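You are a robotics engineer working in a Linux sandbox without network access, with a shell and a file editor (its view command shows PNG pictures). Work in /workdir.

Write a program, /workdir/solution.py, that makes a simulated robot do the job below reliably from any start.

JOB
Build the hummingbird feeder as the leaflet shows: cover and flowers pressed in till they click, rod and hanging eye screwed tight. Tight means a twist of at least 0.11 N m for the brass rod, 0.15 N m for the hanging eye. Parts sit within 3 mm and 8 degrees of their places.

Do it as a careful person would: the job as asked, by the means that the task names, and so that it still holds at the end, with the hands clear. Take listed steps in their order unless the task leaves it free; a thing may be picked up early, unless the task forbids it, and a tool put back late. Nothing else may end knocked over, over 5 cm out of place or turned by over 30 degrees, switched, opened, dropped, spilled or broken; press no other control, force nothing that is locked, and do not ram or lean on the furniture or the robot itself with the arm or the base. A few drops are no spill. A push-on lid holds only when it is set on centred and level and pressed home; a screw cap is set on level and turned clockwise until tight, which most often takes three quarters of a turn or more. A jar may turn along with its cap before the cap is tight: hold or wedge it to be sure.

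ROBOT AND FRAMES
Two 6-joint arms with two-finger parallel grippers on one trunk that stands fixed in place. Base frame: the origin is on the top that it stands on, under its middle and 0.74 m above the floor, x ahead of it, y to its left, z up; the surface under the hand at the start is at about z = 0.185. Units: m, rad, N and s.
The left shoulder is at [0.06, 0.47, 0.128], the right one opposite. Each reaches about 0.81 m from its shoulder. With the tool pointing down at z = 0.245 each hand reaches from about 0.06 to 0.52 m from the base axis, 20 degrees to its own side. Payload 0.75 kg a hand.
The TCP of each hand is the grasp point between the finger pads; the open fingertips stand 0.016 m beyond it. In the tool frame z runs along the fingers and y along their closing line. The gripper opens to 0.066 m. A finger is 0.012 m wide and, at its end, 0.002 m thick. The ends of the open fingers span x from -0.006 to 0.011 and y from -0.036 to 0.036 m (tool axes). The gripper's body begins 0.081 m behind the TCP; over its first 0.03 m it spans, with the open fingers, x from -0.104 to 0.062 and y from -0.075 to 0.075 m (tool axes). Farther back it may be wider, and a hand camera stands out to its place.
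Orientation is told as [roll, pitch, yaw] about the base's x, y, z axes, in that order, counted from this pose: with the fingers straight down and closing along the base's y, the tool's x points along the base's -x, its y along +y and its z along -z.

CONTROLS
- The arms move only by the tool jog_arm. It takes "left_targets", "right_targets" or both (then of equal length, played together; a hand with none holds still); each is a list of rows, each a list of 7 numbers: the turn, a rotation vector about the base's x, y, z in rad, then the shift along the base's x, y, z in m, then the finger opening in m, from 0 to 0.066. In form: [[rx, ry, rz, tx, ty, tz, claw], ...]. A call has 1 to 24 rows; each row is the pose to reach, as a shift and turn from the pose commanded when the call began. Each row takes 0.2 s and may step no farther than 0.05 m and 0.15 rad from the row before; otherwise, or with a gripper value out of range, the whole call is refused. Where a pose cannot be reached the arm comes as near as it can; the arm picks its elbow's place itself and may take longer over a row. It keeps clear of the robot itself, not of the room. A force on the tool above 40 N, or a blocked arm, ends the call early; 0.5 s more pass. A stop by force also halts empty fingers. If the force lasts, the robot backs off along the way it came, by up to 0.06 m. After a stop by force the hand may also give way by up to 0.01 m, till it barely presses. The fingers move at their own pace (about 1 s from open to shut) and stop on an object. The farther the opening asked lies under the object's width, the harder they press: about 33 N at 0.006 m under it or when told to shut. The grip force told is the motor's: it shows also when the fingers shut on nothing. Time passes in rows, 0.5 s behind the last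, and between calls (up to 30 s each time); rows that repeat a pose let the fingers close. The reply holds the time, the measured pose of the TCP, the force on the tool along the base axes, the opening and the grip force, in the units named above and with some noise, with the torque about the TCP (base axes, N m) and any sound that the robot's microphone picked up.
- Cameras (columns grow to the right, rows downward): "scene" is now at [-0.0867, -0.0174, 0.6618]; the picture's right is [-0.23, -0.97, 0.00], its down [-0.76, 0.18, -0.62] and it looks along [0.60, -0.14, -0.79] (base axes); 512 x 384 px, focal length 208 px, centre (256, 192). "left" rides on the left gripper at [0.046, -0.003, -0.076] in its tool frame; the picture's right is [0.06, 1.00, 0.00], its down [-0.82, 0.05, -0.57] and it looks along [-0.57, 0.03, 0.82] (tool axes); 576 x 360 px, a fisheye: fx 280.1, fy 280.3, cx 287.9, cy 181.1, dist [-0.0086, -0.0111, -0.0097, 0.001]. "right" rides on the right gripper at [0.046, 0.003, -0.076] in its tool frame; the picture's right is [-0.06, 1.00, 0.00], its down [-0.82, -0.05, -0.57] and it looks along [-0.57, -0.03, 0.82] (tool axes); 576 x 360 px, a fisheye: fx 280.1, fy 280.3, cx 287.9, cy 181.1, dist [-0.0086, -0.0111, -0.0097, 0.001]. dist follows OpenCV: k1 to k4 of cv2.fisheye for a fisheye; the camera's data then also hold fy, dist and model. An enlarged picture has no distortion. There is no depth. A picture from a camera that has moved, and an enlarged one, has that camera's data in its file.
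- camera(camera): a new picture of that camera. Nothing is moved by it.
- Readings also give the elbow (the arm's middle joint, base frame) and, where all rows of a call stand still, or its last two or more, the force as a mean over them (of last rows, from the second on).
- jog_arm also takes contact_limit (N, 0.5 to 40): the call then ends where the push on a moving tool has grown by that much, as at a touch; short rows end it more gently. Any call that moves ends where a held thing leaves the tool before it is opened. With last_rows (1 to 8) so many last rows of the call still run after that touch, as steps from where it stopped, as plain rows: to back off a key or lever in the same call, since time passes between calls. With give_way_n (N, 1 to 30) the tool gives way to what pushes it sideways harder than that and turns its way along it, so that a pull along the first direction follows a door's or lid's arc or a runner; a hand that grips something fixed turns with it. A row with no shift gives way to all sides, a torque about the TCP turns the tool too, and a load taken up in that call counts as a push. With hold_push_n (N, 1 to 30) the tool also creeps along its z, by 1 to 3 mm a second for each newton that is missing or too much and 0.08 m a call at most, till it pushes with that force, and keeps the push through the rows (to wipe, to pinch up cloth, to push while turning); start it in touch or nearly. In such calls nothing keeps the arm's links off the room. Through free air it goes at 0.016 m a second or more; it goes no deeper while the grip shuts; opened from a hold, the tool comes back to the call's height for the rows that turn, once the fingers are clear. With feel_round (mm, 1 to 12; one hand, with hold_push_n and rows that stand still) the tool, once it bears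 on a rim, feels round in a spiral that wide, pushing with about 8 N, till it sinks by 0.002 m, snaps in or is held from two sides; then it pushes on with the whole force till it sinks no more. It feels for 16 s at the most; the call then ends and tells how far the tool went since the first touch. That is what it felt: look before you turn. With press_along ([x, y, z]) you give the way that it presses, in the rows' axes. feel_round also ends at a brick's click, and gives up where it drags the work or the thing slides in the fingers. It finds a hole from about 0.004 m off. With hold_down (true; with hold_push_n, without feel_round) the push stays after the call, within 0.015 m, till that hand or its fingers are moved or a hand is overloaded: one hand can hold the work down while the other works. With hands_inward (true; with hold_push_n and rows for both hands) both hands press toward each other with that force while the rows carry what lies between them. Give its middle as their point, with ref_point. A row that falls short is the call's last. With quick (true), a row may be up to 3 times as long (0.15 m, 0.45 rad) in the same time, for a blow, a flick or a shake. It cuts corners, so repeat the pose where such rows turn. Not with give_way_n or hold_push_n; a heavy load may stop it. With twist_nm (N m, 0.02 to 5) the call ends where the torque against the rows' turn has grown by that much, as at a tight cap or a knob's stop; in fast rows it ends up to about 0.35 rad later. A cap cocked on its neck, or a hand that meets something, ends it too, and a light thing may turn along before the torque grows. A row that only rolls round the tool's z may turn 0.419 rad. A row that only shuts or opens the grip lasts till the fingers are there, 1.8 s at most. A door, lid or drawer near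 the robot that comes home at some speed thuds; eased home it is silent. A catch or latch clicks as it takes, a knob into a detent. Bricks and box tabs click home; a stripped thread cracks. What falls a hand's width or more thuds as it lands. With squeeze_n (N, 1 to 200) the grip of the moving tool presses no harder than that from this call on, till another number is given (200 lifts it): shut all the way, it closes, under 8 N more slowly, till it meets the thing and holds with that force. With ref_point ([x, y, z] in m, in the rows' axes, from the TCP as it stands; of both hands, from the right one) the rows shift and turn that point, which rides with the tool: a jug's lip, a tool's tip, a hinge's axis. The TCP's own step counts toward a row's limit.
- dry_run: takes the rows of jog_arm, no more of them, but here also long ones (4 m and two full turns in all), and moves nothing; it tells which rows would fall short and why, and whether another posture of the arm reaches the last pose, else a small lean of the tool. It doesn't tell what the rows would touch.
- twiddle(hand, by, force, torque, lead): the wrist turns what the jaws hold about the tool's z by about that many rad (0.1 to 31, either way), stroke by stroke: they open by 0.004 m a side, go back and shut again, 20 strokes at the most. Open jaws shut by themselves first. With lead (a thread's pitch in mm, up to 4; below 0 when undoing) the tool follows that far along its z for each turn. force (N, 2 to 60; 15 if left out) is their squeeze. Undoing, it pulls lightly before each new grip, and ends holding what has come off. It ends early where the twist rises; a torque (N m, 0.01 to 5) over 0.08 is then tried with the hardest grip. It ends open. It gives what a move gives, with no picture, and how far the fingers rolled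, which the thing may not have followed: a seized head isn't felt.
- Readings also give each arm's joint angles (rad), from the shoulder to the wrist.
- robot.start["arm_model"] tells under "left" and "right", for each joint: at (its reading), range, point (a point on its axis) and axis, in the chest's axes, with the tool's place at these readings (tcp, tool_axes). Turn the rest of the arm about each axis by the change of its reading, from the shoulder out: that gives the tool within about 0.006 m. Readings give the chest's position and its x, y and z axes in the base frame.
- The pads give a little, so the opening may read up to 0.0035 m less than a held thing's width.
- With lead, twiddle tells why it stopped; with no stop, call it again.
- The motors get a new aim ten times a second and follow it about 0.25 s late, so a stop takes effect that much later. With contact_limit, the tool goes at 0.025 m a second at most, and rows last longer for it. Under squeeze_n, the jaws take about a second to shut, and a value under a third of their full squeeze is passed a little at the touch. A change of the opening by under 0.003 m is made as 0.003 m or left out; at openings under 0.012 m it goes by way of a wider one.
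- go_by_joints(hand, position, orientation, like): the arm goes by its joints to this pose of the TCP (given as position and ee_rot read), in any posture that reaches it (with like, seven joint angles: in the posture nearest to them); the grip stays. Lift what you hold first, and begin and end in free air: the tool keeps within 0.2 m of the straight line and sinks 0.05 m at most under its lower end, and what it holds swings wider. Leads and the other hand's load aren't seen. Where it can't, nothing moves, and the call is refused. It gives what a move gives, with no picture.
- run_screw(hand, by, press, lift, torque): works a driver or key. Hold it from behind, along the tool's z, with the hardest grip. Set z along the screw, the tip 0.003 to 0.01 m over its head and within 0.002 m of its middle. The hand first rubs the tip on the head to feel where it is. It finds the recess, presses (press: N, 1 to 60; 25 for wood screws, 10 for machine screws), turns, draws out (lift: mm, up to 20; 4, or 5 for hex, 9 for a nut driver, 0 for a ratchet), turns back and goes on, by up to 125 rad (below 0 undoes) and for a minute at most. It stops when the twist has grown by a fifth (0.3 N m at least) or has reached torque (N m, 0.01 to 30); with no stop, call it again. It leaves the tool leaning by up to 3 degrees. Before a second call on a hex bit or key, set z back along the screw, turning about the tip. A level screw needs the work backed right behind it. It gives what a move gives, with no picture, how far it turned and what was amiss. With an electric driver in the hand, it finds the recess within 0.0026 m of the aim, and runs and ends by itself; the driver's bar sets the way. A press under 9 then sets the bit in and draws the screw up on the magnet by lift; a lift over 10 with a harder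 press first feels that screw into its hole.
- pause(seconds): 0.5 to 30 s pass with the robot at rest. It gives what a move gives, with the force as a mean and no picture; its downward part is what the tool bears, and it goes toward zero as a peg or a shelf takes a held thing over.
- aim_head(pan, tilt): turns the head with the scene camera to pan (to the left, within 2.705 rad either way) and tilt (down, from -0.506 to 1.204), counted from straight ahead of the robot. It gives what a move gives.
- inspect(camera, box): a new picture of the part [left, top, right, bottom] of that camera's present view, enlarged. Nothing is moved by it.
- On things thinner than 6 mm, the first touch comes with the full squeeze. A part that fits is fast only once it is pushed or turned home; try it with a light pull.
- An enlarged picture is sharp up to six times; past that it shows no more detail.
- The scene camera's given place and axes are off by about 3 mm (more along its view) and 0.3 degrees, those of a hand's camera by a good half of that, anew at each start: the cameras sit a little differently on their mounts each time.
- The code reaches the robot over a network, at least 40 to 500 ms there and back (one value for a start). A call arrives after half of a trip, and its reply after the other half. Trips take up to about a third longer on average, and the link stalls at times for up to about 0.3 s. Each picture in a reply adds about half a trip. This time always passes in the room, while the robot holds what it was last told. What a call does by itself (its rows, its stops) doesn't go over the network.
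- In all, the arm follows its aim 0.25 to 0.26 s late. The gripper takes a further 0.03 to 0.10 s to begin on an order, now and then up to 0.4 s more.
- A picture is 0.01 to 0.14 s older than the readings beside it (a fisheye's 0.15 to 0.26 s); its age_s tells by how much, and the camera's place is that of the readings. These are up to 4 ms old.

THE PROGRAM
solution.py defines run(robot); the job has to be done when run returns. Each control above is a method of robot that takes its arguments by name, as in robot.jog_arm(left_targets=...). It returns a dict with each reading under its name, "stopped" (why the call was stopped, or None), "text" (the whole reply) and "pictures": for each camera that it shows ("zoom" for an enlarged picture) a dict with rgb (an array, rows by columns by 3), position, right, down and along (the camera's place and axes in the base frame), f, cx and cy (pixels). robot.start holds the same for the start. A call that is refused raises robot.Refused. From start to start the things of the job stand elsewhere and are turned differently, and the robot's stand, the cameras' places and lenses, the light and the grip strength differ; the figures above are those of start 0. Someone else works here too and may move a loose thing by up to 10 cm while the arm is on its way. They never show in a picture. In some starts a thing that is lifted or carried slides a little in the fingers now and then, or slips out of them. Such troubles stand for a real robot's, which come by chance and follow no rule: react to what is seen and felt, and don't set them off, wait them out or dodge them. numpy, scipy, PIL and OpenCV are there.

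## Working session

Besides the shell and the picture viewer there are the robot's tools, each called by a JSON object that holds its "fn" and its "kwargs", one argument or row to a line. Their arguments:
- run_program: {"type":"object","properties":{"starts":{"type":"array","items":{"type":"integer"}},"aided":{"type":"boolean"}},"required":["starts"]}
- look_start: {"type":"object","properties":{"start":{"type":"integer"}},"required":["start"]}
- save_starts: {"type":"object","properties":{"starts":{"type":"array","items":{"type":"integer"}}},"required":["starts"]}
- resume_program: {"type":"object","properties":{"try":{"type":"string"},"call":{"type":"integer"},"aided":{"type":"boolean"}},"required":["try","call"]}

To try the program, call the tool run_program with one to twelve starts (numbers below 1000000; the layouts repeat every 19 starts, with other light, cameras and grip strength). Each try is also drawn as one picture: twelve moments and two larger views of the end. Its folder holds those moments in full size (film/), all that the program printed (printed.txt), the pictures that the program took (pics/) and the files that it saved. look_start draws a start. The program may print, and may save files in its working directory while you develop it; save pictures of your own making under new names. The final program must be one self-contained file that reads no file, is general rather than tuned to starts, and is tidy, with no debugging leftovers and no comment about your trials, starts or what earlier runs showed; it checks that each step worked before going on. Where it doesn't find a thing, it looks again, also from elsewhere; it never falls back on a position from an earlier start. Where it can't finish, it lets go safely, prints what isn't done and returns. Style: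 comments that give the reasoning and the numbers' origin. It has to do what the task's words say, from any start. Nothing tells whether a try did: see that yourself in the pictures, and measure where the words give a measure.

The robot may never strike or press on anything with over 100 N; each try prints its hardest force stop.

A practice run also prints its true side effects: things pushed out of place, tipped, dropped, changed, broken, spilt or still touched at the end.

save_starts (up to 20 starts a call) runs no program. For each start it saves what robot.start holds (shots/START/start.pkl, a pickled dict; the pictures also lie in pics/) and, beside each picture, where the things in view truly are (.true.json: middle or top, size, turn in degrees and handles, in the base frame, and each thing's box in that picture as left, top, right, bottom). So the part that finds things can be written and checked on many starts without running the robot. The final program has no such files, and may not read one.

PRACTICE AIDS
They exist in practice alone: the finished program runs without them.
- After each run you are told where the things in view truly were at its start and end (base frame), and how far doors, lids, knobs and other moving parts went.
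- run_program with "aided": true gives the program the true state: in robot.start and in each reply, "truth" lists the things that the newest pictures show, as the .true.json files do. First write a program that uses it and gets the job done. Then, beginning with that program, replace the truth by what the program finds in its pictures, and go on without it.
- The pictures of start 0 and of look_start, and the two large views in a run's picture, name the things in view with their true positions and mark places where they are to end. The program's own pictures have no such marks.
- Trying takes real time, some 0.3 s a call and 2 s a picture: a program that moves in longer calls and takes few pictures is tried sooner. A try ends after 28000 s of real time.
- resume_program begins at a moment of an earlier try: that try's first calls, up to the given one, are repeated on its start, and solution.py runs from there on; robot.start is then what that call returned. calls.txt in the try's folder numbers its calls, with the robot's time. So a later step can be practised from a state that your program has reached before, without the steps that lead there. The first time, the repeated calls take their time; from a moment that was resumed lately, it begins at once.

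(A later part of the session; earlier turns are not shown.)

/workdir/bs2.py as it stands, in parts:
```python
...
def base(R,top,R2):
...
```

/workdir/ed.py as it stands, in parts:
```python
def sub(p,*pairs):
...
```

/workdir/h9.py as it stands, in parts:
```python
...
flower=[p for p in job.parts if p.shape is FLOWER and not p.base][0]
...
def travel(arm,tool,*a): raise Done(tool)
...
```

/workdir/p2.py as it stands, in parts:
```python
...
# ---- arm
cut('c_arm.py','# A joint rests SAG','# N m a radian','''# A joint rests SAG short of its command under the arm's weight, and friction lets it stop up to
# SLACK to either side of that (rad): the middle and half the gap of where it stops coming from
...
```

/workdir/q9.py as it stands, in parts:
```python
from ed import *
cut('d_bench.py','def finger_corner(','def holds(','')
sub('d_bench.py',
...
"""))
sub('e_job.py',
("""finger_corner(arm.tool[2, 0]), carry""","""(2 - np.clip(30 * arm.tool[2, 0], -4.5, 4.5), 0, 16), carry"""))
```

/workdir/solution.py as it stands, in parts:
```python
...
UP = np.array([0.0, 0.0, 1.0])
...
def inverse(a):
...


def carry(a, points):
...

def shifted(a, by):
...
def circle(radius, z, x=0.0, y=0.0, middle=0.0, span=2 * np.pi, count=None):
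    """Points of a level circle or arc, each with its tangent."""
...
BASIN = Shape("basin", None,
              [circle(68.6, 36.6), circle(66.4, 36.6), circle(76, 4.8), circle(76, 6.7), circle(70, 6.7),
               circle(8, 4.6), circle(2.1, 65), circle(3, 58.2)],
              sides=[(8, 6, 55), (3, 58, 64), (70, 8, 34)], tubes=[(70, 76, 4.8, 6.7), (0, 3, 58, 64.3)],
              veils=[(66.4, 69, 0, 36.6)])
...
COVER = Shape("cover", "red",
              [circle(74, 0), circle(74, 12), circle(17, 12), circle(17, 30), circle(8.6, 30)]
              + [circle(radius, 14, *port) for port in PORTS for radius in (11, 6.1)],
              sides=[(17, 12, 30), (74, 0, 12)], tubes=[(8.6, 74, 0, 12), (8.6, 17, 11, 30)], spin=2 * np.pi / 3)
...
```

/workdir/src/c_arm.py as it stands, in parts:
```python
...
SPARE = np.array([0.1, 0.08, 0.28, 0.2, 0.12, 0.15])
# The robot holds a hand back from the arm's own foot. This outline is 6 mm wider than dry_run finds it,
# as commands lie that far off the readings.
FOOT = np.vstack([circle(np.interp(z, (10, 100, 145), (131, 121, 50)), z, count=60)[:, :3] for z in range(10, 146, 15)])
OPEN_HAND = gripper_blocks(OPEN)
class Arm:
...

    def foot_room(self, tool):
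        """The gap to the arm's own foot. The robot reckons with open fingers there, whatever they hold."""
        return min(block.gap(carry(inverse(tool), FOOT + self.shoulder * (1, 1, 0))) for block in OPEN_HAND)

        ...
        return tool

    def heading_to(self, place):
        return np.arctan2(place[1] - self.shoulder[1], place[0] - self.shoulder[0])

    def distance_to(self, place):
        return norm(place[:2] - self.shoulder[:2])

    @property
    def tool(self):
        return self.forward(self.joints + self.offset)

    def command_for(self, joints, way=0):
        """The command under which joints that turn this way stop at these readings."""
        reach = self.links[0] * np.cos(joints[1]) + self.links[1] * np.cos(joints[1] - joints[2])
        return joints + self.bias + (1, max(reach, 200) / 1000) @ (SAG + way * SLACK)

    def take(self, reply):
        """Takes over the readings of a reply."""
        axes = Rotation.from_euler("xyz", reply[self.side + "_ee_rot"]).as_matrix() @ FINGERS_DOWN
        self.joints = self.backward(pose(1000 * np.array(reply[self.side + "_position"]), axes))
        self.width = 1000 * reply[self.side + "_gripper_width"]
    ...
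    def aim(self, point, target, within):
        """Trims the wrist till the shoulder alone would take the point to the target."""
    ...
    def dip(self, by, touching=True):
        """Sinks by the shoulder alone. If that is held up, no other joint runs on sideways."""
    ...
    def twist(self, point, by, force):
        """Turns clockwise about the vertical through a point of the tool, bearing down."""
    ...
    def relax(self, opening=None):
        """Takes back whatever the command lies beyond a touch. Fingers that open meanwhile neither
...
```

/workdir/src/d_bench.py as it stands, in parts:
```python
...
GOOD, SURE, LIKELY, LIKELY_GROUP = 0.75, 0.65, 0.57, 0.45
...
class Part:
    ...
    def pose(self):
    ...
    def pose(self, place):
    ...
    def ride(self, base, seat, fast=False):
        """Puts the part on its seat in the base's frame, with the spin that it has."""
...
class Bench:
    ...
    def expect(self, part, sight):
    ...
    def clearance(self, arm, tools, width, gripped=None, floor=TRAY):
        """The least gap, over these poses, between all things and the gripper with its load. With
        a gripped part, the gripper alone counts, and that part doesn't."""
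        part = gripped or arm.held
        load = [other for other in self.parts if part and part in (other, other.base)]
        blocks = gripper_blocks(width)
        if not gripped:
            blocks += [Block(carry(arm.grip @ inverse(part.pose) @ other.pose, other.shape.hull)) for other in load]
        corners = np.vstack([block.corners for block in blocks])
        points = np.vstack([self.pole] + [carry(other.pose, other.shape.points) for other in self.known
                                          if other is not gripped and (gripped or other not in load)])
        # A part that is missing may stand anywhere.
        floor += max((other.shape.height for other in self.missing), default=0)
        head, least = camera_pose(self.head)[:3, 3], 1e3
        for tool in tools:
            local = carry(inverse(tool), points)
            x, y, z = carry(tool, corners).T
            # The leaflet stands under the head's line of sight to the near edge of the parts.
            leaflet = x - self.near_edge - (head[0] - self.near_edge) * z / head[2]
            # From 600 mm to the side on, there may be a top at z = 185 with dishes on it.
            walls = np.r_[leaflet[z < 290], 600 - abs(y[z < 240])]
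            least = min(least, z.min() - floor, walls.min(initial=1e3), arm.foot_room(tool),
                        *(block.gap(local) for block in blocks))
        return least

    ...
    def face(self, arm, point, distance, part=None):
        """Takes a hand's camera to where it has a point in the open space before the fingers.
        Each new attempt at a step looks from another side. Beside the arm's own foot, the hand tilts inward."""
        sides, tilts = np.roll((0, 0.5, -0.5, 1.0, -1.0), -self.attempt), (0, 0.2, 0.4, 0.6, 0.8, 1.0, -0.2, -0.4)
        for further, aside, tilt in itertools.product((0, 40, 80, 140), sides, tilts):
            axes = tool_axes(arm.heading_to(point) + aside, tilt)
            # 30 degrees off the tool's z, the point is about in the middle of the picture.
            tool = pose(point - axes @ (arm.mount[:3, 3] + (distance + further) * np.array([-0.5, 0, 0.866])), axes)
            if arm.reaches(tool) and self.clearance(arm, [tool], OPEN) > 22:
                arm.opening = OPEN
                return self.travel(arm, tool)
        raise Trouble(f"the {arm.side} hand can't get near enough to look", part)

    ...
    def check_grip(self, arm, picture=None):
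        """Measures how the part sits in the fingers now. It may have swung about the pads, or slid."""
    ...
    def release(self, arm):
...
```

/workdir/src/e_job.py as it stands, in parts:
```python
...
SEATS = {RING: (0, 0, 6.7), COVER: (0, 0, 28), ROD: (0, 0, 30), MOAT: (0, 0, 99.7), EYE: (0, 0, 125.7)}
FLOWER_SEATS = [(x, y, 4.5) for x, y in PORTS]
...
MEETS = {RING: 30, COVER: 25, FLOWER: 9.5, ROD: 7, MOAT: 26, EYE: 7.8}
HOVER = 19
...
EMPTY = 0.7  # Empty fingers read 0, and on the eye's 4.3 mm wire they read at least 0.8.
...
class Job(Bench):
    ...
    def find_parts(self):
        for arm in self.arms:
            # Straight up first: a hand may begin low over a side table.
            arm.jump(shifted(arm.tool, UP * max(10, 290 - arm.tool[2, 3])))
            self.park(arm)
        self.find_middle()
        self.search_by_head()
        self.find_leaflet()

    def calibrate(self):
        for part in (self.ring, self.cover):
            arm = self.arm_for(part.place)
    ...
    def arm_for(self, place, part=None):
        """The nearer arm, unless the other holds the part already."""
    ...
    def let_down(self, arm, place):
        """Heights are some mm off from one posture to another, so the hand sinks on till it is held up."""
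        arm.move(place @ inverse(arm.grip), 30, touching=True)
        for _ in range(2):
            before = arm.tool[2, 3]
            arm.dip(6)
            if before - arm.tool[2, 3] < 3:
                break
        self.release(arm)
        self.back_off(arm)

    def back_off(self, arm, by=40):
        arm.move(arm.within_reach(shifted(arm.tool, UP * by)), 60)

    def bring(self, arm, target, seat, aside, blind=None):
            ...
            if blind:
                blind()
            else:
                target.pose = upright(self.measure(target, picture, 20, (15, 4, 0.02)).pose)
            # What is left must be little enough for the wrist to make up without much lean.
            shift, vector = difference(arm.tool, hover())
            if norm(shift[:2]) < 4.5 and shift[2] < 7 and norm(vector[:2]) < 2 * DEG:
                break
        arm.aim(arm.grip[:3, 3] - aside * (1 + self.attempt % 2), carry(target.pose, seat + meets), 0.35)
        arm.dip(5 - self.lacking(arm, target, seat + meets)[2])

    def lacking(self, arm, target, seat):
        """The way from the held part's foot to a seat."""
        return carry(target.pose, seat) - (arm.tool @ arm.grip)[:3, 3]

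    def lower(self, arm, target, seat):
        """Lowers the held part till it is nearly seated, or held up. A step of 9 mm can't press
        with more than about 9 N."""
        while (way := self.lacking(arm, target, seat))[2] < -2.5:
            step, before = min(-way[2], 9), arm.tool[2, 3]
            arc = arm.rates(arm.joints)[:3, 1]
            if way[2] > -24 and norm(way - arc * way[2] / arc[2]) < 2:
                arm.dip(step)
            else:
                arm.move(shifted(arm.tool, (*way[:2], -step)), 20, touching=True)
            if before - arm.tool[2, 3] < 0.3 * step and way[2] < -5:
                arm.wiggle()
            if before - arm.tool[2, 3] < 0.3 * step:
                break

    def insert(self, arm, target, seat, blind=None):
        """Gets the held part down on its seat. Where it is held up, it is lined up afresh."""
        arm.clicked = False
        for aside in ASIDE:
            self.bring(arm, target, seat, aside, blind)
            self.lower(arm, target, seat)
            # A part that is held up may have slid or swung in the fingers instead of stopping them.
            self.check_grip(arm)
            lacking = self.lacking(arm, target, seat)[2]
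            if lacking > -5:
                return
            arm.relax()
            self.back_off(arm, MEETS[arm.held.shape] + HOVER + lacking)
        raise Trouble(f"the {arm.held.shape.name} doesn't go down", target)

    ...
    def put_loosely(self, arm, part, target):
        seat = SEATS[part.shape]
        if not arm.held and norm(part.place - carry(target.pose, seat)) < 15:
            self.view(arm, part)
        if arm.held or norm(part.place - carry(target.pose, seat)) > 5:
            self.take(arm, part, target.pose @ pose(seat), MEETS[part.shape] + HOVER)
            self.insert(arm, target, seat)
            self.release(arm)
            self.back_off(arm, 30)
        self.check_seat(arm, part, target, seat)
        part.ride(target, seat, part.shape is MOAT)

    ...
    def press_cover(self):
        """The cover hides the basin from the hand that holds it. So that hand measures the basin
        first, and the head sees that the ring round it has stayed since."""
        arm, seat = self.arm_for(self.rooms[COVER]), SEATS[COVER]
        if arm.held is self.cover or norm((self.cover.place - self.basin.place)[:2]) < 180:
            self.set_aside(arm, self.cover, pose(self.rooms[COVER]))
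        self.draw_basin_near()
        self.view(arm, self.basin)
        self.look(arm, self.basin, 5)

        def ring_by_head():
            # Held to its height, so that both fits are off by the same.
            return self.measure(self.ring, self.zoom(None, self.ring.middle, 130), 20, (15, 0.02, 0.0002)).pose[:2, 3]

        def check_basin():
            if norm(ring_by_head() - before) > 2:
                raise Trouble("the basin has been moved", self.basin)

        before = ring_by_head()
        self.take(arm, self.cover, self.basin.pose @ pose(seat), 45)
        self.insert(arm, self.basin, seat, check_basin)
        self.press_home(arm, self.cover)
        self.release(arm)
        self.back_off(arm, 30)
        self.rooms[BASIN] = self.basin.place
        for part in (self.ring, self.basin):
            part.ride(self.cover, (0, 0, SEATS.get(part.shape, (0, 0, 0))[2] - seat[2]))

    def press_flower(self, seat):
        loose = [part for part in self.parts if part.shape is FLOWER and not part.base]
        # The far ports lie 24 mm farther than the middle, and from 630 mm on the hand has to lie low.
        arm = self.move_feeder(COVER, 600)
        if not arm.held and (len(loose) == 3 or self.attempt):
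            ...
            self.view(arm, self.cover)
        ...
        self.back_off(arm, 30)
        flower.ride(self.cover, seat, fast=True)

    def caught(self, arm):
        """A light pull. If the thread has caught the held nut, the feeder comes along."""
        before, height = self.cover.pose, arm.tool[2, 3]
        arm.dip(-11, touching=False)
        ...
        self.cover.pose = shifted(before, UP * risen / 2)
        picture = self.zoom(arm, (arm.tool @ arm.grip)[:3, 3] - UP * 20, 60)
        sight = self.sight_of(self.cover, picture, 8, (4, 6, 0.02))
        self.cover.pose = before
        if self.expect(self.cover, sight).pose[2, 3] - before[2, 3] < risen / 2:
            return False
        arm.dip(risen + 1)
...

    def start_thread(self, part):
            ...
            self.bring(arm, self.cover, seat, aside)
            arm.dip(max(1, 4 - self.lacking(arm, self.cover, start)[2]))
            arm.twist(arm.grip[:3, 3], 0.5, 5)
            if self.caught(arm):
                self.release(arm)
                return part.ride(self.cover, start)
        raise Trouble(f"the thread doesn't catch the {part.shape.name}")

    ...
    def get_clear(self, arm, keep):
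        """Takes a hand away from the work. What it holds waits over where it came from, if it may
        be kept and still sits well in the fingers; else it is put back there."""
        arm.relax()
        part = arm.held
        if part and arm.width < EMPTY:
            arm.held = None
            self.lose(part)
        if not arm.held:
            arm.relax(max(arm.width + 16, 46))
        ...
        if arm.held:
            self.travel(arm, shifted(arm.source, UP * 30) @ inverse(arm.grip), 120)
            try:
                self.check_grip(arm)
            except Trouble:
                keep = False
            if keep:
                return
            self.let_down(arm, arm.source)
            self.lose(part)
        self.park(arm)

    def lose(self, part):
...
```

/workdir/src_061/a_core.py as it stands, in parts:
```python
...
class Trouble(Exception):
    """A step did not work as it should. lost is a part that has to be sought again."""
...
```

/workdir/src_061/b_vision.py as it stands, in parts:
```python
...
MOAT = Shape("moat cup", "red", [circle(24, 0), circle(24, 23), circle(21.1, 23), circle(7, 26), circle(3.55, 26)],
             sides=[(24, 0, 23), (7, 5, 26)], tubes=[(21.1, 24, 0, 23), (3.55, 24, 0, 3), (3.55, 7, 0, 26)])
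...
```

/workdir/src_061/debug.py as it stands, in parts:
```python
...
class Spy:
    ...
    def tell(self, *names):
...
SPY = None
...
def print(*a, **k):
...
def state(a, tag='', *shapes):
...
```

```bash
cd /workdir && cat src/debug.py src/full.py src/t13.py src/t16.py mk213.py build.py ed.py; ls runs | tail -30
```

```text
import pickle, os, sys, time, base64
np.set_printoptions(linewidth=200, suppress=True, precision=1)
NAMES = {'nectar basin': BASIN, 'perch ring': RING, 'ant moat cup': MOAT, 'feeder cover': COVER, 'flower port': FLOWER, 'brass rod': ROD, 'hanging eye': EYE}
HALF = {'nectar basin': 32.5, 'perch ring': 15, 'ant moat cup': 13, 'feeder cover': 15, 'flower port': 11.5, 'brass rod': 51.5, 'hanging eye': 24}
SHAPES = {s.name: s for s in [*NAMES.values(), LEAFLET]}
Shape.__reduce__ = lambda self: (shape_named, (self.name,))
def shape_named(name): return SHAPES[name]


class Spy:
    def __init__(self, robot):
        self.r, self.start, self.Refused, self.n, self.truth, self.log = robot, robot.start, robot.Refused, 0, [], []
    def __getattr__(self, name):
        def call(**k):
            self.n += 1
            r = getattr(self.r, name)(**k)
            if 'truth' in r: self.truth = r['truth']
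            self.log.append((self.n, name, k, {a: b for a, b in r.items() if a not in ('pictures',)}))
            extra = [l for l in r['text'].split('\n') if not l.startswith(('t:', 'left_', 'right_', 'chest', 'head pan', 'left joints', 'right joints', 'taken'))]
            extra = [l for l in extra if not l.startswith('stop')]
            if (extra and not r['pictures']) or r['stopped']: print(f'   [{self.n}] {name}', (r['stopped'] or '')[:80], extra or '')
            return r
        return call
    def tell(self, *names):
        for t in self.truth:
            if t['name'] in NAMES and (not names or NAMES[t['name']] in names):
                print('   true', t['name'], (np.array(t['centre']) * 1000 - [0, 0, HALF[t['name']]]), 'yaw', t.get('yaw'), 'tilt', t.get('tilt'))


SPY = None
def draw(sight, others=(), tag=''):
    pic = sight.picture; im = pic.rgb[..., ::-1].copy()
    p, u, n = pic.outline(sight.shape, sight.local, screens_in(pic, others)); ok = pic.holds(u); u, n = u[ok], n[ok]
    if len(u):
        for a, b in zip(u, pic.edge_offsets(u, n, 2)): cv2.circle(im, tuple((a * 16).astype(int)), 18, (0, 255, 0) if abs(b) < 1 else (255, 0, 0), -1, cv2.LINE_AA, 4)
    im = np.ascontiguousarray(im[::-1, ::-1] if pic.arm else im)
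    cv2.putText(im, f'{SPY.n} {sight.match:.2f} {sight.shown:.2f}', (5, 25), 0, 0.8, (255, 255, 255), 2)
    cv2.imwrite(f'fit_{SPY.n:03d}_{sight.shape.name.split()[-1]}{tag}.jpg', im)

_locate = locate
def locate(shape, picture, guesses, reach, doubt, *a, **k):
    s = _locate(shape, picture, guesses, reach, doubt, *a, **k); guess = guesses[0]
    if SPY and sys._getframe(1).f_code.co_name != 'scan':
        draw(s, a[0] if a else ()); sh, v = difference(guess, s.pose)
        print(f' [{SPY.n}] {sys._getframe(1).f_code.co_name} {shape.name} by {picture.arm.side if picture.arm else "head"} m{s.match:.2f} s{s.shown:.2f} at', s.pose[:3, 3], 'moved', sh, np.degrees(v))
        SPY.log.append((SPY.n, 'sight', shape.name, dict(jpg=cv2.imencode('.png', picture.rgb)[1], focal=picture.focal, centre=picture.centre, given=picture.given, camera=picture.pose, guess=guess, guesses=guesses, members=[(m.name, l) for m, l in getattr(shape, 'members', [])], pose=s.pose, reach=reach, doubt=doubt, side=picture.arm and picture.arm.side, screens=[(b.faces, m) for b, m in picture.screens], others=[(o.name, p) for o, p in (a[0] if a else ())], match=s.match)))
    return s


def flat(o, seen):
    """State without classes, for a later resume."""
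    if isinstance(o, Shape): return ('shape', o.name)
    if isinstance(o, Spy): return ('robot',)
    if isinstance(o, (Part, Arm, Bench)):
        if id(o) in seen: return ('ref', id(o))
        seen.add(id(o))
        return ('obj', id(o), type(o).__name__, {k: flat(v, seen) for k, v in vars(o).items()})
    if isinstance(o, (list, tuple)): return ('list', [flat(v, seen) for v in o])
    if isinstance(o, dict) and any(isinstance(k, (Part, Shape)) for k in o): return ('dict', [(flat(k, seen), flat(v, seen)) for k, v in o.items()])
    return ('raw', o)
def unflat(f, made):
    if f[0] == 'shape': return SHAPES[f[1]]
    if f[0] == 'robot': return SPY
    if f[0] == 'ref': return made[f[1]]
    if f[0] == 'obj':
        o = made[f[1]] = object.__new__(globals()[f[2]])
        if f[2] == 'Part': o.base = None
        for k, v in f[3].items(): setattr(o, k, unflat(v, made))
        if f[2] == 'Arm' and hasattr(o, 'sag'): o.command, o.bias = o.command + o.sag, np.zeros(6); del o.sag
        return o
    if f[0] == 'list': return [unflat(v, made) for v in f[1]]
    if f[0] == 'dict': return {unflat(k, made): unflat(v, made) for k, v in f[1]}
    return f[1]
def small(start):
    return {'pictures': {k: {a: (np.zeros(np.shape(b), np.uint8) if a == 'rgb' else b) for a, b in v.items()} for k, v in start['pictures'].items()}}
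def checkpoint(job, tag):
    import zlib
    head = job.head; job.head = small({'pictures': {'s': head}})['pictures']['s']
    open(f'state_{tag}.bin', 'wb').write(zlib.compress(pickle.dumps((SPY.n, small(SPY.start), flat(job, set())))))
    job.head = head
    print(f'== {tag} at call {SPY.n}')
def restore(robot):
    import zlib
    global SPY
    SPY = Spy(robot)
    if not STATE: return None
    SPY.n, SPY.start, f = pickle.loads(zlib.decompress(base64.b64decode(STATE)))
    return unflat(f, {})
_print = print
def print(*a, **k):
    if not isinstance(SPY, Spy): return _print(*a, **k)
    with open('out.txt', 'a') as f: _print(*a, **k, file=f)
    if str(a[0]).startswith(('Trying', 'Not done', 'The ', 'Traceback')): _print(*a, **k)
def run(robot):
    try:
        test(restore(robot))
    except KeyboardInterrupt as e:
        print(e)
    finally:
        pickle.dump(SPY.log, open('log.pkl', 'wb'))
def tr(shape):
    for t in SPY.truth:
        if NAMES.get(t['name']) is shape: return ' '.join('%.0f' % v for v in np.array(t['centre']) * 1000 - [0, 0, HALF[t['name']]]) + ' y%s t%s' % (t.get('yaw'), t.get('tilt'))
def state(a, tag='', *shapes):
    print('  ', SPY.n, tag, a.tool[:3, 3], np.degrees(a.tool[:2, 2]), 'F', a.force.round(), 'Tz', round(a.reply[a.side + '_ft_torque'][2], 2), 'roll %.3f' % a.joints[5], 'w', round(a.width, 1), *('| %s' % tr(s) for s in shapes))

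_steps = Job.steps
def steps(self):
    def wrap(i, name, step):
        def go():
            print('##', i, name, 'call', SPY.n, 't', max(a.reply['t'] for a in self.arms))
            try: step()
            except (Trouble, SPY.Refused): raise
            except Exception:
                import traceback; print(traceback.format_exc()); raise
            self.done += 1; checkpoint(self, str(i)); self.done -= 1
        return name, go
    return [wrap(i, *s) for i, s in enumerate(_steps(self))]
Job.steps = steps
def traced(cls, name):
    f = getattr(cls, name)
    def g(self, *a, **k):
        r = f(self, *a, **k)
        arm = self if cls is Arm else next(x for x in a if isinstance(x, Arm))
        sh = [arm.held.shape] if arm.held and arm.held.shape is not FLOWER else [ROD, EYE] if name == 'roll' else []
        if name != 'roll' or k: state(arm, name + ('' if r is None else '=%s' % str(r)[:12]) + ' ' + arm.side[0] + ' tilt%.0f' % np.degrees(np.arccos(-arm.tool[2, 2])), *sh, *([] if name == 'grasp' else [COVER if tr(COVER) and name == 'roll' else BASIN]))
        return r
    setattr(cls, name, g)
for c, n in ((Job, 'grasp'), (Job, 'bring'), (Job, 'insert'), (Arm, 'press'), (Arm, 'roll'), (Arm, 'twist'), (Arm, 'aim'), (Job, 'caught')): traced(c, n)
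def test(job):
    job = job or Job(SPY)
    job.attempt = 0
    job.work()
    job.finish()

_recover = Job.recover
def recover(self, lost):
    if STOP_AT_TROUBLE: raise KeyboardInterrupt('stop at trouble')
    print('!! recover', lost and lost.shape.name, 'call', SPY.n)
    try: _recover(self, lost)
    except (Trouble, SPY.Refused): raise
    except Exception:
        import traceback; print(traceback.format_exc()); raise
Job.recover = recover

# practice only: take over after the flower was moved at start 213
def take_over(job):
    for arm in job.arms:
        arm.take(SPY.r.start); arm.command, arm.in_step, arm.opening, arm.held = arm.joints, False, OPEN, None
    job.attempt = 0
    for arm in job.arms: arm.jump(shifted(arm.tool, UP * 5))
    job.aim_head(job.middle)
_test = test
def test(job):
    take_over(job)
    for arm in job.arms:
        for job.attempt in (0, 1, 2):
            job.view(arm, job.cover); job.look(arm, job.ring, 5)
        job.ring.ride(job.cover, (0, 0, -21.3))
        job.park(arm)
    job.attempt = 1
    job.recover(None)
    print([(p.shape.name, p.place.round()) for p in job.parts])
    checkpoint(job, 'found')
    after_found(job)
def after_found(job):
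    _test(job)

# practice only: every small part is first moved by the crude pinch
_take, PLUCKED = Job.take, set()
def take(self, arm, part, seat, rise):
    if part.shape in (EYE, MOAT) and part.shape not in PLUCKED and not arm.held:
        PLUCKED.add(part.shape); self.view(arm, part)
        ok = self.pluck(arm, part, [np.array([165., -30, 0])])
        print('!! pluck', part.shape.name, ok, part.place, 'call', SPY.n)
    return _take(self, arm, part, seat, rise)
Job.take = take
"""state for a resume of 061_start213 after two flowers"""
import subprocess,pickle,zlib,numpy as np
subprocess.run('python3 build.py debug full',shell=True)
import solution as S
from solution import *
start=pickle.load(open('shots/213/start.pkl','rb'))
class R: pass
r=R();r.start=start;r.Refused=Exception
spy=S.Spy(r);job=Job(spy)
job.head=S.small({'pictures':{'s':job.head}})['pictures']['s']
b,ring,cover,f1,f2,f3,rod,moat,eye=job.parts
job.missing=[]
cover.pose=spun(pose((174,5,28)),np.radians(-21))
ring.pose=spun(pose((174,5,6)),np.radians(65));b.pose=pose((174,5,0))
for p in (ring,b): p.ride(cover,(0,0,SEATS.get(p.shape,(0,0,0))[2]-28))
for f,s in zip((f1,f2),FLOWER_SEATS): f.pose=pose();f.ride(cover,s,True);print(f.place)
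f3.pose=pose((214,341,5));job.missing=[f3]
rod.pose=pose((187,-223,5));moat.pose=pose((182,-151,5));eye.pose=spun(pose((188,-283,5)),np.radians(91))
job.rooms={RING:np.array([18,-215,5.]),COVER:np.array([27,245,5.]),BASIN:np.array([174,5,0.])}
job.middle=np.array([95.,0,0]);job.near_edge=-102;job.done=6
for a in job.arms: a.reply={k:v for k,v in a.reply.items() if k!='pictures'}
open('tmp/state213.bin','wb').write(zlib.compress(pickle.dumps((190,S.small(start),S.flat(job,set())))))
"""build.py [extra src names...] [state=path]"""
import sys,glob,base64
args=[a for a in sys.argv[1:] if '=' not in a and a!='stop'];st=[a[6:] for a in sys.argv[1:] if a.startswith('state=')]
parts=sorted(glob.glob('src/[a-h]_*.py'))+['src/'+a+'.py' for a in args]
t=''.join(open(p).read() for p in parts)
if 'debug' in args: t+='\nSTATE=%r\n'%(base64.b64encode(open(st[0],'rb').read()) if st else None)
if 'debug' in args: t+='STOP_AT_TROUBLE=%r\n'%('stop' in sys.argv)
open('solution.py','w').write(t);exec(compile(t,'solution.py','exec'),{'__name__':'x'});print('built')
def sub(p,*pairs):
    p='src/'+p if not p.startswith('src/') else p
    t=open(p).read()
    for a,b in pairs:
        assert t.count(a)==1,(p,a,t.count(a))
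        t=t.replace(a,b)
    open(p,'w').write(t)
def cut(p,start,end,new):
    p='src/'+p;t=open(p).read()
    assert t.count(start)==1,(start,t.count(start))
    i=t.index(start);j=t.index(end,i+1) if end else len(t)
    open(p,'w').write(t[:i]+new+t[j:])
054_start197
054_start198
054_start200
054_start201
054_start203
054_start204
055_start197
056_start197
057_start197
058_start197
059_start147
060_start147
061_start210
061_start213
061_start215
061_start217
061_start218
061_start219
061_start221
061_start222
061_start224
061_start227
063_start225
063_start226
064_start213
065_start213
066_start213
067_start213
068_start213
069_start213
```

```bash
cd /workdir && grep -n "" runs/069_start213/out.txt | tail -70 | cut -c1-220; ls runs/069_start213 | head -50
```

```text
32:   267 aim l tilt38 [ 39.  246.3  27.6] [-34.4  -8.6] F [-1.  0. -5.] Tz 0.21 roll -0.779 w 43.0 | 174 5 0 y-4.0 t0
33: [270] sight_of flower by left m0.85 s0.79 at [ 16.9 240.1  37.3] moved [ 0.2 -0.3 -0. ] [ 0.5 -0.   1.2]
34:   270 grasp l tilt38 [ 38.5 245.5  56.6] [-34.5  -8.5] F [ -0.   1. -12.] Tz 0.21 roll -0.893 w 26.4
35: [273] sight_of flower by left m0.85 s0.79 at [134.6 -27.4  64. ] moved [0.1 0.2 0.2] [ 0.1 -0.2  0.5]
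36: [273] sight_of cover by left m0.91 s0.26 at [168.9   1.3  26.8] moved [-2.9 -3.4 -2.9] [-0.1  0.6  2.7]
37: [275] sight_of flower by left m0.87 s0.79 at [132.9 -31.2  57.2] moved [0.2 0.5 0.4] [ 0.3 -0.3  0.2]
38: [275] sight_of cover by left m0.91 s0.24 at [169.    1.1  26.6] moved [ 0.1 -0.2 -0.2] [-0.1  0.6  0. ]
39:   280 aim l tilt16 [133.  -29.8  89.5] [ -3.3 -15.7] F [-0. -1. -0.] Tz -0.06 roll 0.516 w 26.4 | 174 5 0 y-4.0 t0
40:   281 bring l tilt14 [132.8 -27.9  66.8] [ -3.5 -13.5] F [ 1. -2.  6.] Tz -0.05 roll 0.518 w 26.2 | 174 5 0 y-4.0 t0
41: [284] sight_of flower by left m0.91 s0.78 at [132.5 -29.4  35.6] moved [0.4 0.2 4.2] [ 0.5 -0.9 -0.4]
42:   284 insert l tilt13 [132.4 -28.3  60.8] [ -3.6 -12.7] F [-1.  4.  3.] Tz -0.03 roll 0.516 w 26.2 | 173 4 0 y-4.0 t0
43:   289 aim l tilt14 [132.1 -34.3  88.7] [ -4.3 -13.3] F [-1.  0. -2.] Tz 0.03 roll 0.508 w 0.0 | 173 4 0 y-4.0 t0
44:   [296] jog_arm  ['heard: snap']
45:   296 press l tilt13 [131.9 -33.6  73.3] [ -4.6 -11.8] F [ 0. -1. 24.] Tz 0.02 roll 0.506 w 0.0 | 173 4 -0 y-4.0 t0
46:== 6 at call 298
47:## 7 set the rod on call 298 t 592.6
48: [303] sight_of cover by right m0.59 s0.97 at [172.9   4.7  29.9] moved [3.9 3.5 3.3] [-0.   0.  -2.3]
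49: [303] sight_of cover by right m0.59 s0.97 at [172.9   4.7  29.8] moved [3.9 3.6 3.2] [ 0.   0.  -2.4]
50: [306] sight_of cover by right m0.60 s0.69 at [170.4   5.8  29.6] moved [-2.6  1.1 -0.2] [ 0.1  0.1 -0. ]
51: [306] sight_of cover by right m0.60 s0.69 at [170.4   5.8  29.7] moved [-2.6  1.1 -0.2] [ 0.1  0.1 -0. ]
52:   308 aim r tilt0 [170.3   6.1  62.3] [-0.1 -0.3] F [1. 3. 6.] Tz 0.06 roll 0.682 w 49.7 | 173 4 0 y-4.0 t0
53: [311] sight_of cover by right m0.74 s0.33 at [169.7   3.8  55.9] moved [-1.5 -0.2  1. ] [-0.1  0.2  0.1]
54: [311] sight_of cover by right m0.73 s0.33 at [169.7   3.8  55.9] moved [-1.5 -0.2  1. ] [-0.1  0.2  0.1]
55:   311 grasp r tilt1 [171.2   4.7  87.5] [-0.1 -1. ] F [ -0.   2. -13.] Tz -0.01 roll 0.683 w 32.2 | 173 3 54 y70.0 t1
56: [315] sight_of cover by right m0.73 s0.32 at [  20.3 -214.8   57.4] moved [ 0.  0. -0.] [-0.   0.   0.1]
57: [315] sight_of cover by right m0.73 s0.32 at [  20.3 -214.8   57.4] moved [ 0.  0. -0.] [-0.   0.   0.1]
58: [320] sight_of cover by right m0.71 s0.53 at [  20.6 -214.6   36.2] moved [2.3 0.8 0.3] [-0.  -0.1  0.2]
59: [323] sight_of brass rod by right m0.90 s1.00 at [ 185.7 -220.6    7.3] moved [-1.3  2.4  2.3] [-0.1  0.2 -0. ]
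60: [326] sight_of brass rod by right m0.88 s1.00 at [ 184.7 -221.     7. ] moved [-1.  -0.4 -0.3] [-0.1  0.1 -0. ]
61:   330 aim r tilt1 [ 185.1 -221.1   36.9] [-0.6  0.5] F [-4. -5. -4.] Tz 0.03 roll 0.049 w 37.9 | 23 -216 6 y58.0 t0
62:   334 aim r tilt1 [ 184.8 -220.7   36. ] [-1.1  0.5] F [-1. -2. -2.] Tz 0.0 roll 0.045 w 37.9 | 23 -216 6 y58.0 t0
63:   [336] jog_arm stopped in row 4 (right hand): the held thing left the tool; the commanded pose  
64:Trying to set the rod on: the right arm was stopped: stopped in row 4 (right hand): the held thing left the tool; the commanded pose is now the measured one.
65:!! recover None call 336
66: [343] sight_of brass rod by right m0.34 s0.57 at [ 185.2 -220.7   34.7] moved [-1.5 -0.7 -2.2] [0.1 0.8 0. ]
67: [343] sight_of brass rod by right m0.54 s0.76 at [ 185.7 -219.6   22.6] moved [ -1.    0.4 -14.3] [ 9.1 -4.5 -0.1]
68:## 7 set the rod on call 352 t 707.2
69: [355] sight_of brass rod by right m0.89 s1.00 at [ 186.  -219.7    6.8] moved [-2.6  0.7  2.1] [-0.2  0.  -0. ]
70: [358] sight_of brass rod by right m0.85 s1.00 at [ 184.7 -220.3    7.1] moved [-1.2 -0.6  0.3] [-0.2  0.1 -0. ]
71:   360 aim r tilt0 [ 185.1 -220.5   35.3] [0.1 0.3] F [0. 1. 7.] Tz -0.02 roll 0.060 w 37.9 | 23 -216 6 y58.0 t0
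72: [363] sight_of brass rod by right m0.89 s0.74 at [ 185.2 -219.8   35.2] moved [-0.1  0.1  1. ] [-0.   0.2 -0. ]
73:   363 grasp r tilt0 [ 185.8 -220.    62.3] [0. 0.] F [  1.   0. -12.] Tz -0.06 roll 0.059 w 20.9 | 187 -221 32 y89.0 t0
74: [366] sight_of brass rod by right m0.86 s0.69 at [  22.4 -210.5   92.1] moved [ 0.1 -0.  -0.1] [-0.1 -0.1 -0. ]
75: [366] sight_of cover by right m0.68 s0.40 at [  20.5 -214.6   36.2] moved [-0.1 -0.1  0.1] [-0.1  0.   0. ]
76:   371 aim r tilt5 [  20.5 -213.1  118.6] [-1.   4.5] F [-2.  1. -3.] Tz -0.06 roll -0.021 w 20.9 | 25 -216 88 y129.0 t5 | 23 -216 6 y58.0 t0
77:   372 bring r tilt0 [  20.8 -214.6   99.4] [-0.3  0.1] F [  1. -11.   7.] Tz 0.02 roll -0.022 w 20.4 | 24 -216 70 y122.0 t0 | 24 -216 4 y58.0 t0
78:   374 twist r tilt0 [  21.1 -215.9   99.4] [-0.2  0.1] F [-1. 10. -0.] Tz 0.06 roll 0.473 w 20.4 | 25 -218 70 y94.0 t0 | 25 -218 6 y57.0 t0
79: [376] sight_of cover by right m0.44 s0.48 at [  22.3 -213.8   43.8] moved [1.8 0.8 3.8] [ 1.9 -0.7 -0.9]
80:Trying to set the rod on: the cover isn't where it should be.
81:!! recover cover call 376
82:   [381] jog_arm stopped in row 7 (right hand): the force on the tool passed its limit at 66 N (t 
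83:Trying to set the rod on: the right arm was stopped: stopped in row 7 (right hand): the force on the tool passed its limit at 66 N (the readings are from after the stop); the commanded pose is now the measured one.
84:!! recover None call 381
85:   [386] jog_arm stopped in row 4 (right hand): the force on the tool passed its limit at 48 N (t 
86:Trying to set the rod on: the right arm was stopped: stopped in row 4 (right hand): the force on the tool passed its limit at 48 N (the readings are from after the stop); the commanded pose is now the measured one.
87:!! recover None call 386
88:   [391] jog_arm stopped in row 5 (right hand): the force on the tool passed its limit at 49 N (t 
89:Trying to set the rod on: the right arm was stopped: stopped in row 5 (right hand): the force on the tool passed its limit at 49 N (the readings are from after the stop); the commanded pose is now the measured one.
90:!! recover None call 391
91:   [396] jog_arm stopped in row 5 (right hand): the force on the tool passed its limit at 62 N (t 
92:Trying to set the rod on: the right arm was stopped: stopped in row 5 (right hand): the force on the tool passed its limit at 62 N (the readings are from after the stop); the commanded pose is now the measured one.
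93:!! recover None call 396
94:   [401] jog_arm stopped in row 4 (right hand): the force on the tool passed its limit at 50 N (t 
95:Trying to set the rod on: the right arm was stopped: stopped in row 4 (right hand): the force on the tool passed its limit at 50 N (the readings are from after the stop); the commanded pose is now the measured one.
96:!! recover None call 401
97:   [406] jog_arm stopped in row 4 (right hand): the force on the tool passed its limit at 50 N (t 
98:Trying to set the rod on: the right arm was stopped: stopped in row 4 (right hand): the force on the tool passed its limit at 50 N (the readings are from after the stop); the commanded pose is now the measured one.
99:   [411] jog_arm stopped in row 5 (right hand): the force on the tool passed its limit at 49 N (t 
100:The right hand can't get clear: the right arm was stopped: stopped in row 5 (right hand): the force on the tool passed its limit at 49 N (the readings are from after the stop); the commanded pose is now the measured 
101:Not done: set the rod on; screw the rod tight; put on the moat cup; set the eye on; screw the eye tight.
calls.txt
film
film.png
fit_197_cover.jpg
fit_198_ring.jpg
fit_201_cover.jpg
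fit_202_ring.jpg
fit_205_cover.jpg
fit_206_ring.jpg
fit_211_cover.jpg
fit_212_ring.jpg
fit_215_cover.jpg
fit_216_ring.jpg
fit_219_cover.jpg
fit_220_ring.jpg
fit_232_flower.jpg
fit_239_flower.jpg
fit_242_flower.jpg
fit_255_flower.jpg
fit_258_flower.jpg
fit_270_flower.jpg
fit_273_cover.jpg
fit_273_flower.jpg
fit_275_cover.jpg
fit_275_flower.jpg
fit_284_flower.jpg
fit_303_cover.jpg
fit_306_cover.jpg
fit_311_cover.jpg
fit_315_cover.jpg
fit_320_cover.jpg
fit_323_rod.jpg
fit_326_rod.jpg
fit_343_rod.jpg
fit_355_rod.jpg
fit_358_rod.jpg
fit_363_rod.jpg
fit_366_cover.jpg
fit_366_rod.jpg
fit_376_cover.jpg
log.pkl
out.txt
pics
printed.txt
solution.py
state_6.bin
state_found.bin
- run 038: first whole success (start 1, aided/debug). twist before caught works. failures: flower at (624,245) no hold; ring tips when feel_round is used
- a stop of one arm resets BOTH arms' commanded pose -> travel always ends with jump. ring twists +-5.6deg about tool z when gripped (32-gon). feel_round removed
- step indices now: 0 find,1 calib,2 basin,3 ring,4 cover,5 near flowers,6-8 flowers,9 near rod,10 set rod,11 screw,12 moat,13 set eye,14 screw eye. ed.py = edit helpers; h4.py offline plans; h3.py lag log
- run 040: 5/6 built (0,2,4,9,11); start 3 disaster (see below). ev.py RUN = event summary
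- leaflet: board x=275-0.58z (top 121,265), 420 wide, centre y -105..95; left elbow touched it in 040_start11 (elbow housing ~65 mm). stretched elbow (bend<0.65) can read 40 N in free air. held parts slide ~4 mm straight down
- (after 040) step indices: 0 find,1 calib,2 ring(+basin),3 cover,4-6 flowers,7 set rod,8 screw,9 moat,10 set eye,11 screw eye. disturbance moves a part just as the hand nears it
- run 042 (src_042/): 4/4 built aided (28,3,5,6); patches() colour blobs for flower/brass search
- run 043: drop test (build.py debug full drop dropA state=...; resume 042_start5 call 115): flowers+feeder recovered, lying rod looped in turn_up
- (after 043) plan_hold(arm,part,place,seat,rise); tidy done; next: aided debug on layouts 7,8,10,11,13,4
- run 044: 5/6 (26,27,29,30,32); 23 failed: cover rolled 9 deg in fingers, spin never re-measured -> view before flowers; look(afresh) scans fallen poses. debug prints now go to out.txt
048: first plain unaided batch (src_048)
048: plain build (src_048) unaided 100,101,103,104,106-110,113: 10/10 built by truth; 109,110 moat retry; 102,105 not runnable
049: probe on 048_start110: eye/rod hold 0.22-0.30 Nm reading; solution.py restored (md5 3563008c)
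050: plain src_048 unaided 114-118,121,124,136,137,143: 9/10 (114 eye slipped, lodged on ring, not recovered); total 19/20
```

```bash
cd /workdir && cat > tmp/e70.py <<'EOF'
import sys; sys.path.insert(0,'.')
from ed import *
sub('e_job.py',
('''    def lower(self, arm, target, seat):
        """Lowers the held part till it is nearly seated, or held up. A step of 9 mm can't press
        with more than about 9 N."""
        while (way := self.lacking(arm, target, seat))[2] < -2.5:
''','''    def lower(self, arm, goal):
        """Lowers the held part till its foot is nearly at the goal, or it is held up. A step of 9 mm
        can't press with more than about 9 N."""
        while (way := goal - arm.foot)[2] < -2.5:
'''),
('''        arm.aim(arm.grip[:3, 3] - aside * (1 + self.attempt % 2), carry(target.pose, seat + meets), 0.35)
        arm.dip(5 - self.lacking(arm, target, seat + meets)[2])

    def lacking(self, arm, target, seat):
        """The way from the held part's foot to a seat."""
        return carry(target.pose, seat) - (arm.tool @ arm.grip)[:3, 3]
''','''        meeting = carry(target.pose, seat + meets)
        arm.aim(arm.grip[:3, 3] - aside * (1 + self.attempt % 2), meeting, 0.35)
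        arm.dip(arm.foot[2] - meeting[2] + 5)
'''),
('''            self.lower(arm, target, seat)
            # A part that is held up may have slid or swung in the fingers instead of stopping them.
            self.check_grip(arm)
            lacking = self.lacking(arm, target, seat)[2]
            if lacking > -5:
                return
            arm.relax()
            self.back_off(arm, MEETS[arm.held.shape] + HOVER + lacking)
''','''            self.lower(arm, carry(target.pose, seat))
            if arm.clicked:
                return
            # A part that is held up may have slid or swung in the fingers instead of stopping them.
            self.check_grip(arm)
            lacking = arm.foot[2] - carry(target.pose, seat)[2]
            if lacking < 5:
                return
            arm.relax()
            self.back_off(arm, MEETS[arm.held.shape] + HOVER - lacking)
'''),
('''        arm, seat = self.arm_for(self.rooms[COVER]), SEATS[COVER]
        if arm.held is self.cover or''','''        if self.basin.base:
            return
        arm, seat = self.arm_for(self.rooms[COVER]), SEATS[COVER]
        if arm.held is self.cover or'''),
('''        self.release(arm)
        self.back_off(arm, 30)
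        self.rooms[BASIN] = self.basin.place
        for part in (self.ring, self.basin):
            part.ride(self.cover, (0, 0, SEATS.get(part.shape, (0, 0, 0))[2] - seat[2]))
''','''        self.release(arm)
        self.rooms[BASIN] = self.basin.place
        for part in (self.ring, self.basin):
            part.ride(self.cover, (0, 0, SEATS.get(part.shape, (0, 0, 0))[2] - seat[2]))
        self.back_off(arm, 30)
'''),
('''        # The far ports lie 24 mm''','''        if len(loose) < len(FLOWER_SEATS) - FLOWER_SEATS.index(seat):
            return
        # The far ports lie 24 mm'''),
('''        self.back_off(arm, 30)
        flower.ride(self.cover, seat, fast=True)
''','''        flower.ride(self.cover, seat, fast=True)
        self.back_off(arm, 30)
'''),
('''        """A light pull. If the thread has caught the held nut, the feeder comes along."""
''','''        """A light pull. If the thread has caught the held nut, the feeder comes along. Unless it
        clearly stays, the nut must not be lifted any farther; screwing will tell."""
'''),
('''(arm.tool @ arm.grip)[:3, 3] - UP * 20, 60)''','''arm.foot - UP * 20, 60)'''),
('''        if self.expect(self.cover, sight).pose[2, 3] - before[2, 3] < risen / 2:
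''','''        if sight.match > LIKELY_GROUP and sight.pose[2, 3] - before[2, 3] < risen / 2:
'''),
('''            arm.dip(max(1, 4 - self.lacking(arm, self.cover, start)[2]))
            arm.twist(arm.grip[:3, 3], 0.5, 5)
            if self.caught(arm):
                self.release(arm)
                return part.ride(self.cover, start)
''','''            arm.dip(max(1, arm.foot[2] - carry(self.cover.pose, start)[2] + 4))
            # From the first twist on, the feeder may hang on the nut, which then can't be put back.
            source, arm.source = arm.source, None
            arm.twist(arm.grip[:3, 3], 0.5, 5)
            if self.caught(arm):
                self.release(arm)
                return part.ride(self.cover, start)
            arm.source = source
'''),
('''        be kept and still sits well in the fingers; else it is put back there."""
        arm.relax()
        part = arm.held
        if part and arm.width < EMPTY:
            arm.held = None
            self.lose(part)
''','''        be kept and still sits well in the fingers; else it is put back there. What can't be put back
        is set down where it is."""
        arm.relax()
        part = arm.held
        if part and arm.width < EMPTY:
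            arm.held = None
            self.lose(part)
        elif part and arm.source is None:
            self.lower(arm, arm.foot * (1, 1, 0))
            self.release(arm)
            self.lose(part)
'''),
('''            self.travel(arm, shifted(arm.source, UP * 30) @ inverse(arm.grip), 120)
            try:
                self.check_grip(arm)
            except Trouble:
                keep = False
            if keep:
                return
            self.let_down(arm, arm.source)
''','''            # A way back that turns out to be barred isn't tried twice.
            source, arm.source = arm.source, None
            self.travel(arm, shifted(source, UP * 30) @ inverse(arm.grip), 120)
            try:
                self.check_grip(arm)
            except Trouble:
                keep = False
            if keep:
                arm.source = source
                return
            self.let_down(arm, source)
'''),
('''        for arm in self.arms:
            try:
                self.get_clear(arm, keep=False)
            except Exception as error:
                print(f"The {arm.side} hand can't get clear: {error}.")
''','''        for arm in self.arms:
            for last in (False, False, True):
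                if last:  # If it can be neither put back nor set down, the fingers open all the same.
                    arm.held = None
                try:
                    self.get_clear(arm, keep=False)
                    break
                except Exception as error:
                    print(f"The {arm.side} hand can't get clear: {error}.")
'''))
sub('c_arm.py',
('''    def command_for(self, joints, way=0):''','''    @property
    def foot(self):
        """Where the held part's foot is."""
        return carry(self.tool, self.grip[:3, 3])

    def command_for(self, joints, way=0):'''),
# the arm's own foot gets another name, so that the word means one thing
('''# The robot holds a hand back from the arm's own foot.''','''# The robot holds a hand back from the arm's own base.'''),
('''FOOT = np.vstack([circle(np.interp(z, (10, 100, 145), (131, 121, 50)), z, count=60)[:, :3] for z in range(10, 146, 15)])''',
 '''BASE = np.vstack([circle(np.interp(z, (10, 100, 145), (131, 121, 50)), z, count=60)[:, :3] for z in range(10, 146, 15)])'''),
('''    def foot_room(self, tool):
        """The gap to the arm's own foot.''','''    def base_room(self, tool):
        """The gap to the arm's own base.'''),
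('''FOOT + self.shoulder''','''BASE + self.shoulder'''))
sub('d_bench.py',('arm.foot_room(tool)','arm.base_room(tool)'),("Beside the arm's own foot, the hand","Beside the arm's own base, the hand"))
EOF
python3 tmp/e70.py && grep -n "lacking\|FOOT\|foot_room" src/[a-h]_*.py src/debug.py h9.py; python3 build.py && awk 'length>120' solution.py; cat src/t11.py src/t9.py
```

```text
src/e_job.py:289:            lacking = arm.foot[2] - carry(target.pose, seat)[2]
src/e_job.py:290:            if lacking < 5:
src/e_job.py:293:            self.back_off(arm, MEETS[arm.held.shape] + HOVER - lacking)
built
# then: the feeder is made to give way to the moat cup and to the eye, which are dropped beside it
DROPPED, FORCED = set(), set()
_bring, _turn_up = Job.bring, Job.turn_up
def bring(self, arm, target, *a, **k):
    part = arm.held
    if part.shape not in (EYE, ROD) or part.shape in DROPPED: return _bring(self, arm, target, *a, **k)
    DROPPED.add(part.shape)
    h = arm.heading_to(self.cover.place) - (0.7 if part.shape is EYE else 1.2)
    spot = self.cover.place * (1, 1, 0) + (135 + 25 * (part.shape is ROD)) * np.array([np.cos(h), np.sin(h), 0])
    place = spun(pose(spot + UP * 24), heading_of(arm.tool @ arm.grip))
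    place = turned(place, np.array([np.sin(arm.heading_to(spot)), -np.cos(arm.heading_to(spot)), 0]) * 0.9, place[:3, 3])
    self.travel(arm, shifted(place, UP * 30) @ inverse(arm.grip)); arm.move(place @ inverse(arm.grip), 40)
    arm.opening = OPEN; arm.send([arm.command], 6); self.back_off(arm, 60); arm.shut()
    print('!! DROP', part.shape.name, place[:3, 3], 'call', SPY.n)
    raise Trouble('the held thing left the tool (test)')
def turn_up(self, arm, part):
    if part.shape in DROPPED and part.shape not in FORCED:
        FORCED.add(part.shape)
        print('!! make way', part.shape.name, part.middle, round(lean_of(part.pose) / DEG), 'call', SPY.n)
        self.make_way(part)
        raise Trouble('no way to hold (test)')
    return _turn_up(self, arm, part)
Job.bring, Job.turn_up = bring, turn_up
ATTEMPTS = 5

# practice only: forget the eye's spin now and then, to test the recovery
COUNT = [0]
_turn_nut = Job.turn_nut
def turn_nut(self, arm, part, end, force):
    tight = _turn_nut(self, arm, part, end, force)
    COUNT[0] += 1
    if COUNT[0] in (2, 4) or tight and COUNT[0] < 100:
        if tight: COUNT[0] = 100
        part.local = spun(part.local, 0.9)
        raise Trouble('the eye has rolled out of the fingers (test)')
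    return tight
Job.turn_nut = turn_nut
_find_spin = Job.find_spin
def find_spin(self, arm, part):
    before = np.degrees(heading_of(part.pose))
    _find_spin(self, arm, part)
    print('spin', round(before), '->', round(np.degrees(heading_of(part.pose))), tr(EYE))
Job.find_spin = find_spin
```

```bash
cd /workdir && cat > src/t17.py <<'EOF'

# practice only: troubles at the worst moments
FIRED = set()
def once(key):
    if key in FIRED: return False
    FIRED.add(key); print('!! FORCED', key, 'call', SPY.n); return True
_caught, _bring, _travel, _back_off = Job.caught, Job.bring, Job.travel, Job.back_off
def caught(self, arm):
    if once('caught ' + arm.held.shape.name):
        arm.dip(-11, touching=False); state(arm, 'lifted', arm.held.shape, BASIN)
        raise Trouble('stopped while the feeder hangs (test)')
    return _caught(self, arm)
def bring(self, arm, *a, **k):
    if arm.held.shape is MOAT and once('bring moat'): raise Trouble('trouble with the moat cup (test)')
    return _bring(self, arm, *a, **k)
def travel(self, arm, goal, *a, **k):
    if arm.held and arm.held.shape is MOAT and 'bring moat' in FIRED and once('barred'):
        raise Trouble('the way back is barred (test)')
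    return _travel(self, arm, goal, *a, **k)
def back_off(self, arm, *a, **k):
    who = sys._getframe(1).f_code.co_name
    if who in ('press_cover', 'press_flower') and once(who): raise Trouble('stopped while backing off (test)')
    return _back_off(self, arm, *a, **k)
Job.caught, Job.bring, Job.travel, Job.back_off = caught, bring, travel, back_off
EOF
python3 build.py debug full t17
```

```text
built
```

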